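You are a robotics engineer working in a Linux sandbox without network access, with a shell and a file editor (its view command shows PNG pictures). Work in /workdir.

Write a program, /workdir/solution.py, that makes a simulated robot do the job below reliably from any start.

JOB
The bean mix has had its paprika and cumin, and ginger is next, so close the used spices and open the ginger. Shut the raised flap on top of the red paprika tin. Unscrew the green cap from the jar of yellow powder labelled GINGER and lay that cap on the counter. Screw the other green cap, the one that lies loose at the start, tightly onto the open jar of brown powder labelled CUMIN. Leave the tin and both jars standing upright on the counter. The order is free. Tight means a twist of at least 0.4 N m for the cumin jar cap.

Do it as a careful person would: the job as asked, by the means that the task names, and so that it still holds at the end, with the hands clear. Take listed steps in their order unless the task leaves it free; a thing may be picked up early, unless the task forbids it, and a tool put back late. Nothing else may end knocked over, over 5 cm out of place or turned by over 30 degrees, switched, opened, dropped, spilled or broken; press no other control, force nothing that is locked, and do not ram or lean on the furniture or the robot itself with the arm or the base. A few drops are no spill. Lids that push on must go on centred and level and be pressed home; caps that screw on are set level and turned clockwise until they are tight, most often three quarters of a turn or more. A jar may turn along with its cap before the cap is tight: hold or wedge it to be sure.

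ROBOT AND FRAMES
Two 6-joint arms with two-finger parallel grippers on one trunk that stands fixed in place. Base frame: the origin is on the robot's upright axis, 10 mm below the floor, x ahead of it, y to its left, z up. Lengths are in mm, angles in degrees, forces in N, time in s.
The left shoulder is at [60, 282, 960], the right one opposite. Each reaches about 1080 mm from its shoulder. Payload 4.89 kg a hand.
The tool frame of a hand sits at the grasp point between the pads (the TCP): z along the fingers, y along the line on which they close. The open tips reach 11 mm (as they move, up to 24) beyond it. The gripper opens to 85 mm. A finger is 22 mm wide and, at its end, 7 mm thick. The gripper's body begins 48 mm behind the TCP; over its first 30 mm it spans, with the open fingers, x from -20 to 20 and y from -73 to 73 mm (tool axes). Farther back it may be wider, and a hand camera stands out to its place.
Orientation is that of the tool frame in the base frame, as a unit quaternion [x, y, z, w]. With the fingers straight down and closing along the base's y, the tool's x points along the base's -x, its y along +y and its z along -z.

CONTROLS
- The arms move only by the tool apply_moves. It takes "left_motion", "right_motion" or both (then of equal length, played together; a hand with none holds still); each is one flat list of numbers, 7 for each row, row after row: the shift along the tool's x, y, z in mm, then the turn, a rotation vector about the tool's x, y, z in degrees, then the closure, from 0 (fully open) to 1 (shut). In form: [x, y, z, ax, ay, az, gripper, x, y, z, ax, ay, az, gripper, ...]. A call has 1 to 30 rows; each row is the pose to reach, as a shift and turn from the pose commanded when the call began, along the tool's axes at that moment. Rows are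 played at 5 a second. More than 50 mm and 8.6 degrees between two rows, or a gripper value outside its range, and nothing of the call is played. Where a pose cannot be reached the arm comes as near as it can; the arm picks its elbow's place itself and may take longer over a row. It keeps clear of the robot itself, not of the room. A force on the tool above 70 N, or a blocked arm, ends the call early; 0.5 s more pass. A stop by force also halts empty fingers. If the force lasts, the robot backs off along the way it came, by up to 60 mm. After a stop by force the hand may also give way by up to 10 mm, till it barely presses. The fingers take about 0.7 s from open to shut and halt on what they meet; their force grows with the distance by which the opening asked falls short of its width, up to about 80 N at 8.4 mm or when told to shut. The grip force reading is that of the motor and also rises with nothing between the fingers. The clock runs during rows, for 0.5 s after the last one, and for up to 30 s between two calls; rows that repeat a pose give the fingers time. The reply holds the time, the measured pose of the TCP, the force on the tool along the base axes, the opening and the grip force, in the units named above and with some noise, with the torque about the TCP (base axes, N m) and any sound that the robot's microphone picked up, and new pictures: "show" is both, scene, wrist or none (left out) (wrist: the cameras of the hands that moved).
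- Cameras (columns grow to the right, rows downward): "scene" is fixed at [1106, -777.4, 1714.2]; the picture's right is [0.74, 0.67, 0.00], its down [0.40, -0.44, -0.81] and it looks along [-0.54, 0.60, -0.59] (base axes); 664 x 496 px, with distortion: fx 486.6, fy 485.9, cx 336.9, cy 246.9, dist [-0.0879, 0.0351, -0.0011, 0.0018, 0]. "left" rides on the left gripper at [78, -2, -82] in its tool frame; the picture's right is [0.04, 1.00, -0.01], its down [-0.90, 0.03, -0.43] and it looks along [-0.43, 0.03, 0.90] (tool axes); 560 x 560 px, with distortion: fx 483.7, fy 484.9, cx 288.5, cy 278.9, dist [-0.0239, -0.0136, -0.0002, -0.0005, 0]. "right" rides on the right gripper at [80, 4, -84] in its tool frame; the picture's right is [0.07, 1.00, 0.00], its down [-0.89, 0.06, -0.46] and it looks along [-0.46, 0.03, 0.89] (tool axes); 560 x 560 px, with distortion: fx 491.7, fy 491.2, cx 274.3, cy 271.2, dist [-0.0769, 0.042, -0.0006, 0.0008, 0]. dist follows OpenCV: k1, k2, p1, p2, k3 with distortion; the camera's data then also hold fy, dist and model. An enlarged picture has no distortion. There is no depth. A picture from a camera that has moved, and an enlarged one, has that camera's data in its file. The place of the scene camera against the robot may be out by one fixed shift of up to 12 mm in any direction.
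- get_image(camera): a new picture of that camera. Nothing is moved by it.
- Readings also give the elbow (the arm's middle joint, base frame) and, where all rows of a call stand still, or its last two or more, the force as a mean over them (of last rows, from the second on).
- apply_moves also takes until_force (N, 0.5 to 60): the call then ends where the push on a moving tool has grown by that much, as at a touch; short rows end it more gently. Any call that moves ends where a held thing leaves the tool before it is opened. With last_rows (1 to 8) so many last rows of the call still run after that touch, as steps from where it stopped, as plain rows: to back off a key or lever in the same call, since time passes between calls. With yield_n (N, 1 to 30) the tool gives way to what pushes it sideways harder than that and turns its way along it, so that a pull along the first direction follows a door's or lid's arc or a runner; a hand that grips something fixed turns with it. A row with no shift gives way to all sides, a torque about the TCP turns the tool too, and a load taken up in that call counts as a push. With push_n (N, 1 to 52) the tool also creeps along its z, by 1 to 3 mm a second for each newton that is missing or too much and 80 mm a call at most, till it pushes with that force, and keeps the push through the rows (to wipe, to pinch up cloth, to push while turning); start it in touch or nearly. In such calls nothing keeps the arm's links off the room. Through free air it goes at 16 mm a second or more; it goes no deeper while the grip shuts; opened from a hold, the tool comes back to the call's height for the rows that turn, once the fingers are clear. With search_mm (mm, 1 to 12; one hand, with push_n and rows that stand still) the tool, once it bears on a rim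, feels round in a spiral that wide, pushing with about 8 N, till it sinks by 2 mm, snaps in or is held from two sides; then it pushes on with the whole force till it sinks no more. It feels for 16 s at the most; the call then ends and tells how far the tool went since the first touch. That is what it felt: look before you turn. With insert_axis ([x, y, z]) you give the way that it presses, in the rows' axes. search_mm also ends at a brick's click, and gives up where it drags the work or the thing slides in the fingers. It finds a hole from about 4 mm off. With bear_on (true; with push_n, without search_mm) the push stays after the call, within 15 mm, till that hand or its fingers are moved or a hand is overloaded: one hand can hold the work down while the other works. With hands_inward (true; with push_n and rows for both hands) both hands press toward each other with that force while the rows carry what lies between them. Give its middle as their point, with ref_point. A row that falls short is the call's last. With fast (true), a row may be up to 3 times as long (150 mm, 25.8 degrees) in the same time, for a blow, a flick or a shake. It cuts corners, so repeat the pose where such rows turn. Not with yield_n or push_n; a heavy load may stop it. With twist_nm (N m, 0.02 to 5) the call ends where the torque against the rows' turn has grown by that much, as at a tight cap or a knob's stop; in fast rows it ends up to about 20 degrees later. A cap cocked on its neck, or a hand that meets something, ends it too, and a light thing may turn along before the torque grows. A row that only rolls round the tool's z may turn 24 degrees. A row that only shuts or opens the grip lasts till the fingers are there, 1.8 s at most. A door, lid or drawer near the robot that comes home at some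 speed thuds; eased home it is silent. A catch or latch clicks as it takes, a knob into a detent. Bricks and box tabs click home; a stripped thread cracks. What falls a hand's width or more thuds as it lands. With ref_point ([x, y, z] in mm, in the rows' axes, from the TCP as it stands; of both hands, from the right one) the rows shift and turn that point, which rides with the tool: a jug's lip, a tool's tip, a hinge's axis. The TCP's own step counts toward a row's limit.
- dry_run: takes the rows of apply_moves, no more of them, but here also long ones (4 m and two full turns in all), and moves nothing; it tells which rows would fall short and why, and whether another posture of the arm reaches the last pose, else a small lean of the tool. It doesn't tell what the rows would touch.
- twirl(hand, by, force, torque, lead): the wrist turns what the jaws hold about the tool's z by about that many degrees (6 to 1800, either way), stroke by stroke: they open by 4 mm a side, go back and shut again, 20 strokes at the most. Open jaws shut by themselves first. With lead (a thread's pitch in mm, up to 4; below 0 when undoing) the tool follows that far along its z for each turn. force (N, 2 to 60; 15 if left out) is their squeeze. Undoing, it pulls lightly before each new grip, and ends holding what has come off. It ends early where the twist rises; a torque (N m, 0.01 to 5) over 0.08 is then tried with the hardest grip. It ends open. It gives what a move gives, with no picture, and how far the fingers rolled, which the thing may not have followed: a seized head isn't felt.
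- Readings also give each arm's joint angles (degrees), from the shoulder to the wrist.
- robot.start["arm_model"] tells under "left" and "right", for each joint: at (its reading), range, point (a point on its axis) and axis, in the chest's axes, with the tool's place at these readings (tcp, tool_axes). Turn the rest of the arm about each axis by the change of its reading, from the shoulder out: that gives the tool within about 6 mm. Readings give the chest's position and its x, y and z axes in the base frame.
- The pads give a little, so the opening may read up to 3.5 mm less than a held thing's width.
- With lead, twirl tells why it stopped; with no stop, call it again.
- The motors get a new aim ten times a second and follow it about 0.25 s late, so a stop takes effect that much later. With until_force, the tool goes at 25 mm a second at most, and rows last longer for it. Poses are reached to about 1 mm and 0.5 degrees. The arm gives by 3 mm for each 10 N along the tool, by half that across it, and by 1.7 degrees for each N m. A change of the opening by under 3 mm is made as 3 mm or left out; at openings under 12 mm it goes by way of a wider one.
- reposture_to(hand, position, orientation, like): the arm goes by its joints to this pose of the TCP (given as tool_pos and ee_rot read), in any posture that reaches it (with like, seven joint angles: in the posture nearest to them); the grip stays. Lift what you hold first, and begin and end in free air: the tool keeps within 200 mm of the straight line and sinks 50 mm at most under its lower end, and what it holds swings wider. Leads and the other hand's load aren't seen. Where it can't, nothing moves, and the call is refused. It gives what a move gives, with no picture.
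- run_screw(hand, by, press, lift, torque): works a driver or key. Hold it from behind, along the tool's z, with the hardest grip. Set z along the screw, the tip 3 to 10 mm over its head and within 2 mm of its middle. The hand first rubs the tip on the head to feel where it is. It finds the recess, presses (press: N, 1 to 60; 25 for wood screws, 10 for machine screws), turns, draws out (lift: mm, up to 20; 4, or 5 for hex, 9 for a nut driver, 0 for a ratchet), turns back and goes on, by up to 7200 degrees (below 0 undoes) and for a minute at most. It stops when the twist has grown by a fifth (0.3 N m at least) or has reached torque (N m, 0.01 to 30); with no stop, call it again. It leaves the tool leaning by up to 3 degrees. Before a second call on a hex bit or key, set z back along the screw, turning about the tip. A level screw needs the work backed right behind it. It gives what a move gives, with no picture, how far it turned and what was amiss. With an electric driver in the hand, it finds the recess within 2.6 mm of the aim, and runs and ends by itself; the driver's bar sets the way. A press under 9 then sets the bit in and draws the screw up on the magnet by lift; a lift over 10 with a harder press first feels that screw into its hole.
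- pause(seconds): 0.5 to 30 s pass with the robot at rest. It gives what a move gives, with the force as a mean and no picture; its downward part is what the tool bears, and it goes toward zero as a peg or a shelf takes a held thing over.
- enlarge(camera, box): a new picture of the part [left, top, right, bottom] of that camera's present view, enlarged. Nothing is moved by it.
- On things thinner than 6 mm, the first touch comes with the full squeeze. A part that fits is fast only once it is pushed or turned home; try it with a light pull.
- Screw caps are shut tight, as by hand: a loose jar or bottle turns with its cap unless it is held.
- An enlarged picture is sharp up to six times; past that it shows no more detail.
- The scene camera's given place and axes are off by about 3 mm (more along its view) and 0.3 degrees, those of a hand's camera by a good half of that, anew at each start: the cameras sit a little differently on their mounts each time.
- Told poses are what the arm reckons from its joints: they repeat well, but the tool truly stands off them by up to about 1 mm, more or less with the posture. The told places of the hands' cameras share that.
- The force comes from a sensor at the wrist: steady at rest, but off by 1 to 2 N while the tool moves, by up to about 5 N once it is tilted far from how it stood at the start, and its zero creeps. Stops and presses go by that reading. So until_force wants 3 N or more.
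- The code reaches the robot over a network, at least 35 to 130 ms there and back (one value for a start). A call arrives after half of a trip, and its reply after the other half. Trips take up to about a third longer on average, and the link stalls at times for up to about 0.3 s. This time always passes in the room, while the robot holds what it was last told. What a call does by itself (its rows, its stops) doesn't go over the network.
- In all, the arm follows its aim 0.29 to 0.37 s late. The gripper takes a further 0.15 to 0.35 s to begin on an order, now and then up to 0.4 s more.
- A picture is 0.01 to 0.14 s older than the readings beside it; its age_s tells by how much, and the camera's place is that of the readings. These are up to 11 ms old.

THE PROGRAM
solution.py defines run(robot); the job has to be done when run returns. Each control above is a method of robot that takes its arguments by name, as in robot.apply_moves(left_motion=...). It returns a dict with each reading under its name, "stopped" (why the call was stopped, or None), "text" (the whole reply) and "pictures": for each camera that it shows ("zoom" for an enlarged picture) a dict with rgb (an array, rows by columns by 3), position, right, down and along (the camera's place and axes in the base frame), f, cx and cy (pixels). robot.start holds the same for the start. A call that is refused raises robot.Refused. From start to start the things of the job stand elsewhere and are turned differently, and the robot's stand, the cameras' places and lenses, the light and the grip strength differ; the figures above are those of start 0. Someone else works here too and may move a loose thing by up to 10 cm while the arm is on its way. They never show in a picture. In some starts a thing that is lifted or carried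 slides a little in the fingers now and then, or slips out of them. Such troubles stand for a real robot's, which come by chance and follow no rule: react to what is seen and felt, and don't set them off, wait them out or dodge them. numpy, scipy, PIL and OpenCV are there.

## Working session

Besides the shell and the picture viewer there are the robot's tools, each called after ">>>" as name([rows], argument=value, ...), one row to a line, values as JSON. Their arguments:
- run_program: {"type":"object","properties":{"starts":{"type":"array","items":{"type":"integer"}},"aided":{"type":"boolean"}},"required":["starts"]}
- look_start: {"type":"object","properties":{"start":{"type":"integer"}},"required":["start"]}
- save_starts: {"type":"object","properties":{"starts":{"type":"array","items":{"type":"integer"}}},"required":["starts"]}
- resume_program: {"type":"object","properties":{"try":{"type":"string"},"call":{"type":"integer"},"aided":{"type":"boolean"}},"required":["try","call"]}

Start 0 reads:
time_s: 0.0
left_tool_pos: [482.1, 285.5, 1215.1]
left_ee_rot: [0.0, 1.0, 0.0, -0.001]
left_contact_force: [0.0, 0.0, 0.0]
left_torque: [0.0, 0.0, 0.0]
left_grip_width: 85.3
left_grip_force: 0.1
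left_joint angles: [0.1, -8.4, 0.0, 87.1, 78.6, 90.0, 0.0]
left_elbow: [-2.2, 413.1, 1379.8]
right_tool_pos: [387.8, -605.0, 1210.7]
right_ee_rot: [0.0, 1.0, -0.001, 0.0]
right_contact_force: [0.0, 0.0, 0.0]
right_torque: [0.0, 0.0, 0.0]
right_grip_width: 85.3
right_grip_force: 0.0
right_joint angles: [-50.3, -17.9, 0.0, 94.9, 77.1, 90.0, -50.3]
right_elbow: [-18.1, -315.0, 1363.8]
chest position: [-0.1, -0.1, 960.0]
chest axes: [[1.0, 0.0, 0.0], [0.0, 1.0, 0.0], [0.0, 0.0, 1.0]]
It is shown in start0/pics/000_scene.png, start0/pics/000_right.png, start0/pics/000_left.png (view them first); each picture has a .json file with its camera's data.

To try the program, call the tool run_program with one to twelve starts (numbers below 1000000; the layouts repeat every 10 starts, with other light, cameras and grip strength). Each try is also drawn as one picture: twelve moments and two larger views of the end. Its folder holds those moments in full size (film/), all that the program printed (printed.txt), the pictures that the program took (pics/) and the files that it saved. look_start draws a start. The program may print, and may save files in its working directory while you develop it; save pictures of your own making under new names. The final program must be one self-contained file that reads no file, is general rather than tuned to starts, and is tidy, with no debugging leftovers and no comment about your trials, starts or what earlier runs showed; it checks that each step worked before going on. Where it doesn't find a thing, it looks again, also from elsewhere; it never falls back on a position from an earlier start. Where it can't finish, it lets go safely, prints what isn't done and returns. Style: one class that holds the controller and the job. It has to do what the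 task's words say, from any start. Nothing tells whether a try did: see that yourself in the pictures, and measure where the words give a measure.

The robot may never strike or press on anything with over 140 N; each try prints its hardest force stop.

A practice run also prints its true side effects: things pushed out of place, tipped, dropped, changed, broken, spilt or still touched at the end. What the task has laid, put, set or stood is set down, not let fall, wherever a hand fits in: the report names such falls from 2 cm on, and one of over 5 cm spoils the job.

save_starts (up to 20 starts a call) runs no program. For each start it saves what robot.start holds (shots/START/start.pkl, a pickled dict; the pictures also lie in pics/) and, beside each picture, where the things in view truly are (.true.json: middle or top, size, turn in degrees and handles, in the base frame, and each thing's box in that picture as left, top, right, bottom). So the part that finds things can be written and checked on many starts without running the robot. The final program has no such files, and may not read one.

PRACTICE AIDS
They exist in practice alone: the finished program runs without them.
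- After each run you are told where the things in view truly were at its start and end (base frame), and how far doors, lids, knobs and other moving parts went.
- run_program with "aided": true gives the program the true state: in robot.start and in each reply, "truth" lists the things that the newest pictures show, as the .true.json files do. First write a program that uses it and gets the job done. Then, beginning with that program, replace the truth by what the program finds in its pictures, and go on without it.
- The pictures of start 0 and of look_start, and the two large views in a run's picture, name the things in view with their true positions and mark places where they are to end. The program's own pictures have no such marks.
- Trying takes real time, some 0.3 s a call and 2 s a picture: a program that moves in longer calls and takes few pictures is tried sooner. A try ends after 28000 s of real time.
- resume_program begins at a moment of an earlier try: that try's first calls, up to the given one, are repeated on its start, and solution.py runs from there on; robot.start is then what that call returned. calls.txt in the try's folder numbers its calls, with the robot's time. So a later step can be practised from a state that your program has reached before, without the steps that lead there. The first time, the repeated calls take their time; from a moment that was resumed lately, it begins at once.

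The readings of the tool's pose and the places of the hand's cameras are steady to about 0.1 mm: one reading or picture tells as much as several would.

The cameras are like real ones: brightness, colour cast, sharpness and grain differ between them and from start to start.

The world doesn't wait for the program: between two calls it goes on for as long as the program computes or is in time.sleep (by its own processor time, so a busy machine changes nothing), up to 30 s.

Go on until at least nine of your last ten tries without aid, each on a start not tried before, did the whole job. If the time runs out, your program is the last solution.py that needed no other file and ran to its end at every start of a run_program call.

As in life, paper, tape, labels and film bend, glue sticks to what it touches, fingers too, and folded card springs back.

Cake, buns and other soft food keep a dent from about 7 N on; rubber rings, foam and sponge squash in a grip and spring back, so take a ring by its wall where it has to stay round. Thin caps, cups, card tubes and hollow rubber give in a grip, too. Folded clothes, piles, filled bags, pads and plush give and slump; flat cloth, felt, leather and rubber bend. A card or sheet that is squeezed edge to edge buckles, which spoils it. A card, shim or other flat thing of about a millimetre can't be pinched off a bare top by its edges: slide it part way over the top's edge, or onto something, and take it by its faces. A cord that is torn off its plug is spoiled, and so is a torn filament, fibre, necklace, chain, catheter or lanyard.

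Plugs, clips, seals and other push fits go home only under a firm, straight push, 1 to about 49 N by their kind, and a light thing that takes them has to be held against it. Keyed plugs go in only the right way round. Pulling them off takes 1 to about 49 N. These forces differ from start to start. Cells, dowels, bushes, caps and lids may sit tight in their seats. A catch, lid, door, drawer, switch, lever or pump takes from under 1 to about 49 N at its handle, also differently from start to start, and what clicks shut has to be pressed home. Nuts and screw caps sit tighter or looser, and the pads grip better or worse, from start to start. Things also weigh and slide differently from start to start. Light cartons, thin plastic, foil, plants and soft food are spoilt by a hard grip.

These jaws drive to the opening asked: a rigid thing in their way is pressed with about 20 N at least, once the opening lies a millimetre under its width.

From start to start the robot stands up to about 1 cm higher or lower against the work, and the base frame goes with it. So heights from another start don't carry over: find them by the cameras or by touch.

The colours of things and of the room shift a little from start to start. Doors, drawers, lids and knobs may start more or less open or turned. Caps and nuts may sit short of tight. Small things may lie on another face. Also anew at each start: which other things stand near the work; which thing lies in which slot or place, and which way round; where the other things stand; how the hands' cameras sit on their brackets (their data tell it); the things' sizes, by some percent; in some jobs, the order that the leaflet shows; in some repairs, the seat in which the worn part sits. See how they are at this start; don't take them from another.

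```bash
cd /workdir; ls -laR . | head -50; cat start0/pics/*.json; nproc; free -g; python3 -c "import cv2,scipy,numpy,sys;print(cv2.__version__,scipy.__version__,numpy.__version__,sys.version)"; pip list 2>/dev/null
```

```text
.:
total 16
drwxr-xr-x  4 agent agent 4096 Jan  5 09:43 .
drwxr-xr-x 22 root  root  4096 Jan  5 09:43 ..
drwxr-xr-x  2 agent agent 4096 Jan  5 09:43 pics
drwxr-xr-x  3 agent agent 4096 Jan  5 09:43 start0

./pics:
total 8
drwxr-xr-x 2 agent agent 4096 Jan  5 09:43 .
drwxr-xr-x 4 agent agent 4096 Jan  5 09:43 ..

./start0:
total 12
drwxr-xr-x 3 agent agent 4096 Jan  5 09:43 .
drwxr-xr-x 4 agent agent 4096 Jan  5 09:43 ..
drwxr-xr-x 2 agent agent 4096 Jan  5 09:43 pics

./start0/pics:
total 1184
drwxr-xr-x 2 agent agent   4096 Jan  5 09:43 .
drwxr-xr-x 3 agent agent   4096 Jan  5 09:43 ..
-rw-r--r-- 1 agent agent    277 Jan  1  1970 000_left.json
-rw-r--r-- 1 agent agent 392405 Jan  1  1970 000_left.png
-rw-r--r-- 1 agent agent    275 Jan  1  1970 000_right.json
-rw-r--r-- 1 agent agent 422947 Jan  1  1970 000_right.png
-rw-r--r-- 1 agent agent    275 Jan  1  1970 000_scene.json
-rw-r--r-- 1 agent agent 372705 Jan  1  1970 000_scene.png
{"position": [403.9, 282.5, 1296.1], "right": [-0.0398, 0.9992, 0.0115], "down": [0.9038, 0.0311, 0.4268], "along": [0.4261, 0.0274, -0.9043], "f": 483.7, "cx": 288.5, "cy": 278.9, "fy": 484.9, "dist": [-0.0239, -0.0136, -0.0002, -0.0005, 0], "model": "radial", "age_s": 0.031}{"position": [307.9, -601.4, 1294.9], "right": [-0.0636, 0.998, -0.0042], "down": [0.8855, 0.0585, 0.4611], "along": [0.4604, 0.0255, -0.8873], "f": 491.7, "cx": 274.3, "cy": 271.2, "fy": 491.2, "dist": [-0.0769, 0.042, -0.0006, 0.0008, 0], "model": "radial", "age_s": 0.044}{"position": [1106.0, -777.4, 1714.2], "right": [0.741, 0.6716, 0.0], "down":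 [0.3962, -0.4371, -0.8075], "along": [-0.5422, 0.5983, -0.5899], "f": 486.6, "cx": 336.9, "cy": 246.9, "fy": 485.9, "dist": [-0.0879, 0.0351, -0.0011, 0.0018, 0], "model": "radial", "age_s": 0.065}2
               total        used        free      shared  buff/cache   available
Mem:               3           0           3           0           0           3
Swap:              0           0           0
4.12.0 1.16.1 2.3.5 3.13.15 (main, Aug  5 2026, 12:25:43) [GCC 15.3.0]
```

View /workdir/start0/pics/000_scene.png

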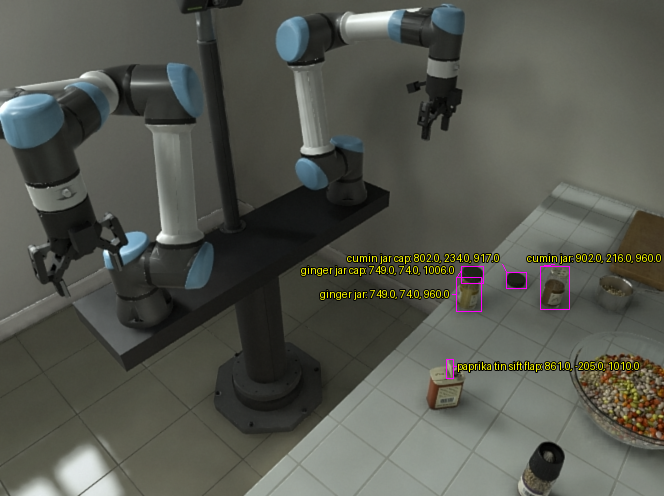

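View /workdir/start0/pics/000_right.png

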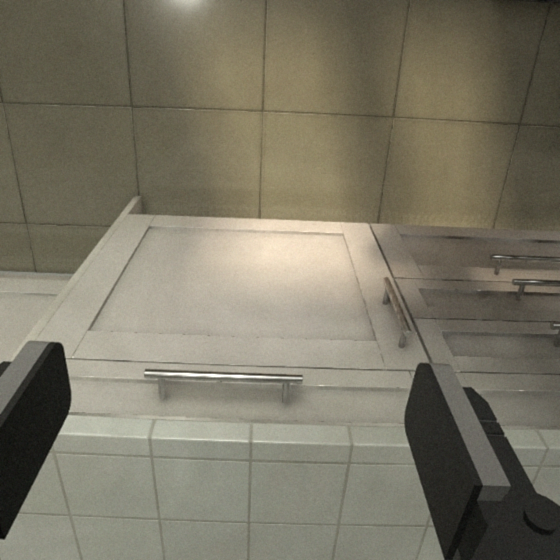

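View /workdir/start0/pics/000_left.png

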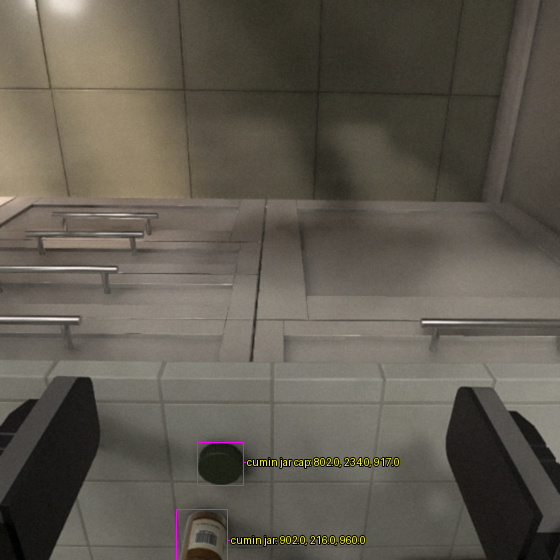

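>>> save_starts(starts=[0,1,2,3,4,5,6,7,8,9,10,11,12,13,14,15,16,17,18,19])

```text
shots/0: start.pkl, pics/000_scene.true.json, pics/000_right.true.json, pics/000_left.true.json
shots/1: start.pkl, pics/000_scene.true.json, pics/000_right.true.json, pics/000_left.true.json
shots/2: start.pkl, pics/000_scene.true.json, pics/000_right.true.json, pics/000_left.true.json
shots/3: start.pkl, pics/000_scene.true.json, pics/000_right.true.json, pics/000_left.true.json
shots/4: start.pkl, pics/000_scene.true.json, pics/000_right.true.json, pics/000_left.true.json
shots/5: start.pkl, pics/000_scene.true.json, pics/000_right.true.json, pics/000_left.true.json
shots/6: start.pkl, pics/000_scene.true.json, pics/000_right.true.json, pics/000_left.true.json
shots/7: start.pkl, pics/000_scene.true.json, pics/000_right.true.json, pics/000_left.true.json
shots/8: start.pkl, pics/000_scene.true.json, pics/000_right.true.json, pics/000_left.true.json
shots/9: start.pkl, pics/000_scene.true.json, pics/000_right.true.json, pics/000_left.true.json
shots/10: start.pkl, pics/000_scene.true.json, pics/000_right.true.json, pics/000_left.true.json
shots/11: start.pkl, pics/000_scene.true.json, pics/000_right.true.json, pics/000_left.true.json
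shots/12: start.pkl, pics/000_scene.true.json, pics/000_right.true.json, pics/000_left.true.json
shots/13: start.pkl, pics/000_scene.true.json, pics/000_right.true.json, pics/000_left.true.json
shots/14: start.pkl, pics/000_scene.true.json, pics/000_right.true.json, pics/000_left.true.json
shots/15: start.pkl, pics/000_scene.true.json, pics/000_right.true.json, pics/000_left.true.json
shots/16: start.pkl, pics/000_scene.true.json, pics/000_right.true.json, pics/000_left.true.json
shots/17: start.pkl, pics/000_scene.true.json, pics/000_right.true.json, pics/000_left.true.json
shots/18: start.pkl, pics/000_scene.true.json, pics/000_right.true.json, pics/000_left.true.json
shots/19: start.pkl, pics/000_scene.true.json, pics/000_right.true.json, pics/000_left.true.json
```

```bash
cd /workdir; ls shots/0 shots/0/pics; cat shots/0/pics/000_scene.true.json; echo; python3 -c "
import pickle
d=pickle.load(open('shots/0/start.pkl','rb'))
for k,v in d.items():
    if k=='pictures':
        for c,p in v.items(): print(c,{a:(b if a!='rgb' else b.shape) for a,b in p.items()})
    else: print(k,repr(v))
"
```

```text
shots/0:
pics
start.pkl

shots/0/pics:
000_left.json
000_left.png
000_left.true.json
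000_right.json
000_right.png
000_right.true.json
000_scene.json
000_scene.png
000_scene.true.json
{"time_s": 0.0, "things": [{"name": "paprika tin sift flap", "centre": [861.0, -205.0, 1010.0], "handles": [[859.0, -207.0, 1023.0]], "moves": "turns", "axis": [0.77, -0.64, 0.0], "pivot": [863.0, -203.0, 996.0], "now": 101.7, "shut_open": [0.0, 105.0], "box": [446, 359, 453, 378]}, {"name": "ginger jar", "centre": [749.0, 74.0, 960.0], "size": [46.0, 46.0, 101.0], "yaw": -167.0, "tilt": 0, "foot_top_z": [909.0, 1010.0], "box": [456, 277, 481, 311]}, {"name": "cumin jar", "centre": [902.0, 216.0, 960.0], "size": [46.0, 46.0, 101.0], "yaw": 154.0, "tilt": 0, "foot_top_z": [909.0, 1010.0], "box": [540, 266, 569, 309]}, {"name": "ginger jar cap", "centre": [749.0, 74.0, 1006.0], "size": [46.0, 46.0, 16.0], "yaw": -167.0, "tilt": 0, "foot_top_z": [998.0, 1013.0], "box": [461, 266, 483, 283]}, {"name": "cumin jar cap", "centre": [802.0, 234.0, 917.0], "size": [46.0, 46.0, 16.0], "yaw": -89.0, "tilt": 0, "foot_top_z": [909.0, 925.0], "box": [506, 272, 526, 288]}]}
stopped None
text 'time_s: 0.0\nleft_tool_pos: [482.1, 285.5, 1215.1]\nleft_ee_rot: [0.0, 1.0, 0.0, -0.001]\nleft_contact_force: [0.0, 0.0, 0.0]\nleft_torque: [0.0, 0.0, 0.0]\nleft_grip_width: 85.3\nleft_grip_force: 0.1\nleft_joint angles: [0.1, -8.4, 0.0, 87.1, 78.6, 90.0, 0.0]\nleft_elbow: [-2.2, 413.1, 1379.8]\nright_tool_pos: [387.8, -605.0, 1210.7]\nright_ee_rot: [0.0, 1.0, -0.001, 0.0]\nright_contact_force: [0.0, 0.0, 0.0]\nright_torque: [0.0, 0.0, 0.0]\nright_grip_width: 85.3\nright_grip_force: 0.0\nright_joint angles: [-50.3, -17.9, 0.0, 94.9, 77.1, 90.0, -50.3]\nright_elbow: [-18.1, -315.0, 1363.8]\nchest position: [-0.1, -0.1, 960.0]\nchest axes: [[1.0, 0.0, 0.0], [0.0, 1.0, 0.0], [0.0, 0.0, 1.0]]'
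time_s 0.0
left_tool_pos [482.1, 285.5, 1215.1]
left_ee_rot [0.0, 1.0, 0.0, -0.001]
left_contact_force [0.0, 0.0, 0.0]
left_torque [0.0, 0.0, 0.0]
left_grip_width 85.3
left_grip_force 0.1
left_joint angles [0.1, -8.4, 0.0, 87.1, 78.6, 90.0, 0.0]
left_elbow [-2.2, 413.1, 1379.8]
right_tool_pos [387.8, -605.0, 1210.7]
right_ee_rot [0.0, 1.0, -0.001, 0.0]
right_contact_force [0.0, 0.0, 0.0]
right_torque [0.0, 0.0, 0.0]
right_grip_width 85.3
right_grip_force 0.0
right_joint angles [-50.3, -17.9, 0.0, 94.9, 77.1, 90.0, -50.3]
right_elbow [-18.1, -315.0, 1363.8]
chest position [-0.1, -0.1, 960.0]
chest axes [[1.0, 0.0, 0.0], [0.0, 1.0, 0.0], [0.0, 0.0, 1.0]]
scene {'position': array([1106. , -777.4, 1714.2]), 'right': array([0.741 , 0.6716, 0.    ]), 'down': array([ 0.3962, -0.4371, -0.8075]), 'along': array([-0.5422,  0.5983, -0.5899]), 'f': 486.6, 'cx': 336.9, 'cy': 246.9, 'fy': 485.9, 'dist': array([-0.0879,  0.0351, -0.0011,  0.0018,  0.    ]), 'model': 'radial', 'age_s': 0.065, 'rgb': (496, 664, 3)}
right {'position': array([ 307.9, -601.4, 1294.9]), 'right': array([-0.0636,  0.998 , -0.0042]), 'down': array([0.8855, 0.0585, 0.4611]), 'along': array([ 0.4604,  0.0255, -0.8873]), 'f': 491.7, 'cx': 274.3, 'cy': 271.2, 'fy': 491.2, 'dist': array([-0.0769,  0.042 , -0.0006,  0.0008,  0.    ]), 'model': 'radial', 'age_s': 0.044, 'rgb': (560, 560, 3)}
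left {'position': array([ 403.9,  282.5, 1296.1]), 'right': array([-0.0398,  0.9992,  0.0115]), 'down': array([0.9038, 0.0311, 0.4268]), 'along': array([ 0.4261,  0.0274, -0.9043]), 'f': 483.7, 'cx': 288.5, 'cy': 278.9, 'fy': 484.9, 'dist': array([-0.0239, -0.0136, -0.0002, -0.0005,  0.    ]), 'model': 'radial', 'age_s': 0.031, 'rgb': (560, 560, 3)}
arm_model {'left': {'at': [0.06, -8.37, 0.0, 87.06, 78.63, 89.98, 0.02], 'range': [[-170.0, 170.0], [-95.0, 112.0], [0.0, 0.0], [2.0, 164.0], [-66.0, 273.0], [-170.0, 170.0], [-175.0, 175.0]], 'point': [[60.0, 420.0, 0.0], [59.9, 282.0, 0.0], [59.9, 282.0, 0.0], [-1.8, 413.1, 420.5], [382.6, 412.7, 497.3], [382.4, 285.7, 497.3], [482.3, 285.5, 397.2]], 'axis': [[0.0, 0.0, -1.0], [0.001, 1.0, 0.0], [0.0, 0.0, 0.0], [0.001, 1.0, 0.0], [-0.001, -1.0, 0.0], [1.0, -0.001, -0.0011], [0.0011, 0.0004, 1.0]], 'slides': [False, False, False, False, False, False, False], 'tcp': [482.1, 285.5, 255.2], 'tool_axes': [[-1.0, 0.0007, 0.0011], [0.0007, 1.0, -0.0004], [-0.0011, -0.0004, -1.0]]}, 'right': {'at': [-50.28, -17.9, 0.0, 94.91, 77.1, 90.01, -50.25], 'range': [[-170.0, 170.0], [-95.0, 112.0], [0.0, 0.0], [2.0, 164.0], [-66.0, 273.0], [-170.0, 170.0], [-175.0, 175.0]], 'point': [[60.0, -420.0, 0.0], [166.2, -331.8, 0.0], [166.2, -331.8, 0.0], [-18.1, -315.1, 404.4], [226.0, -608.9, 492.5], [323.7, -527.7, 492.5], [387.7, -604.8, 392.7]], 'axis': [[0.0, 0.0, 1.0], [0.7692, 0.639, 0.0], [0.0, 0.0, 0.0], [0.7692, 0.639, 0.0], [-0.7692, -0.639, 0.0], [-0.639, 0.7692, -0.0016], [0.0009, -0.0013, -1.0]], 'slides': [False, False, False, False, False, False, False], 'tcp': [387.8, -604.9, 250.6], 'tool_axes': [[-1.0, 0.0005, -0.0009], [0.0005, 1.0, -0.0013], [0.0009, -0.0013, -1.0]]}}
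```

```bash
cd /workdir; mkdir -p dev; python3 -c "
import cv2,numpy as np
for n,r in enumerate([range(0,6),range(6,12),range(12,18)]):
    im=[cv2.imread(f'shots/{i}/pics/000_scene.png') for i in r]
    cv2.imwrite(f'dev/m{n}.png',np.vstack([np.hstack(im[:3]),np.hstack(im[3:])]))
"
```

```text
(no output)
```

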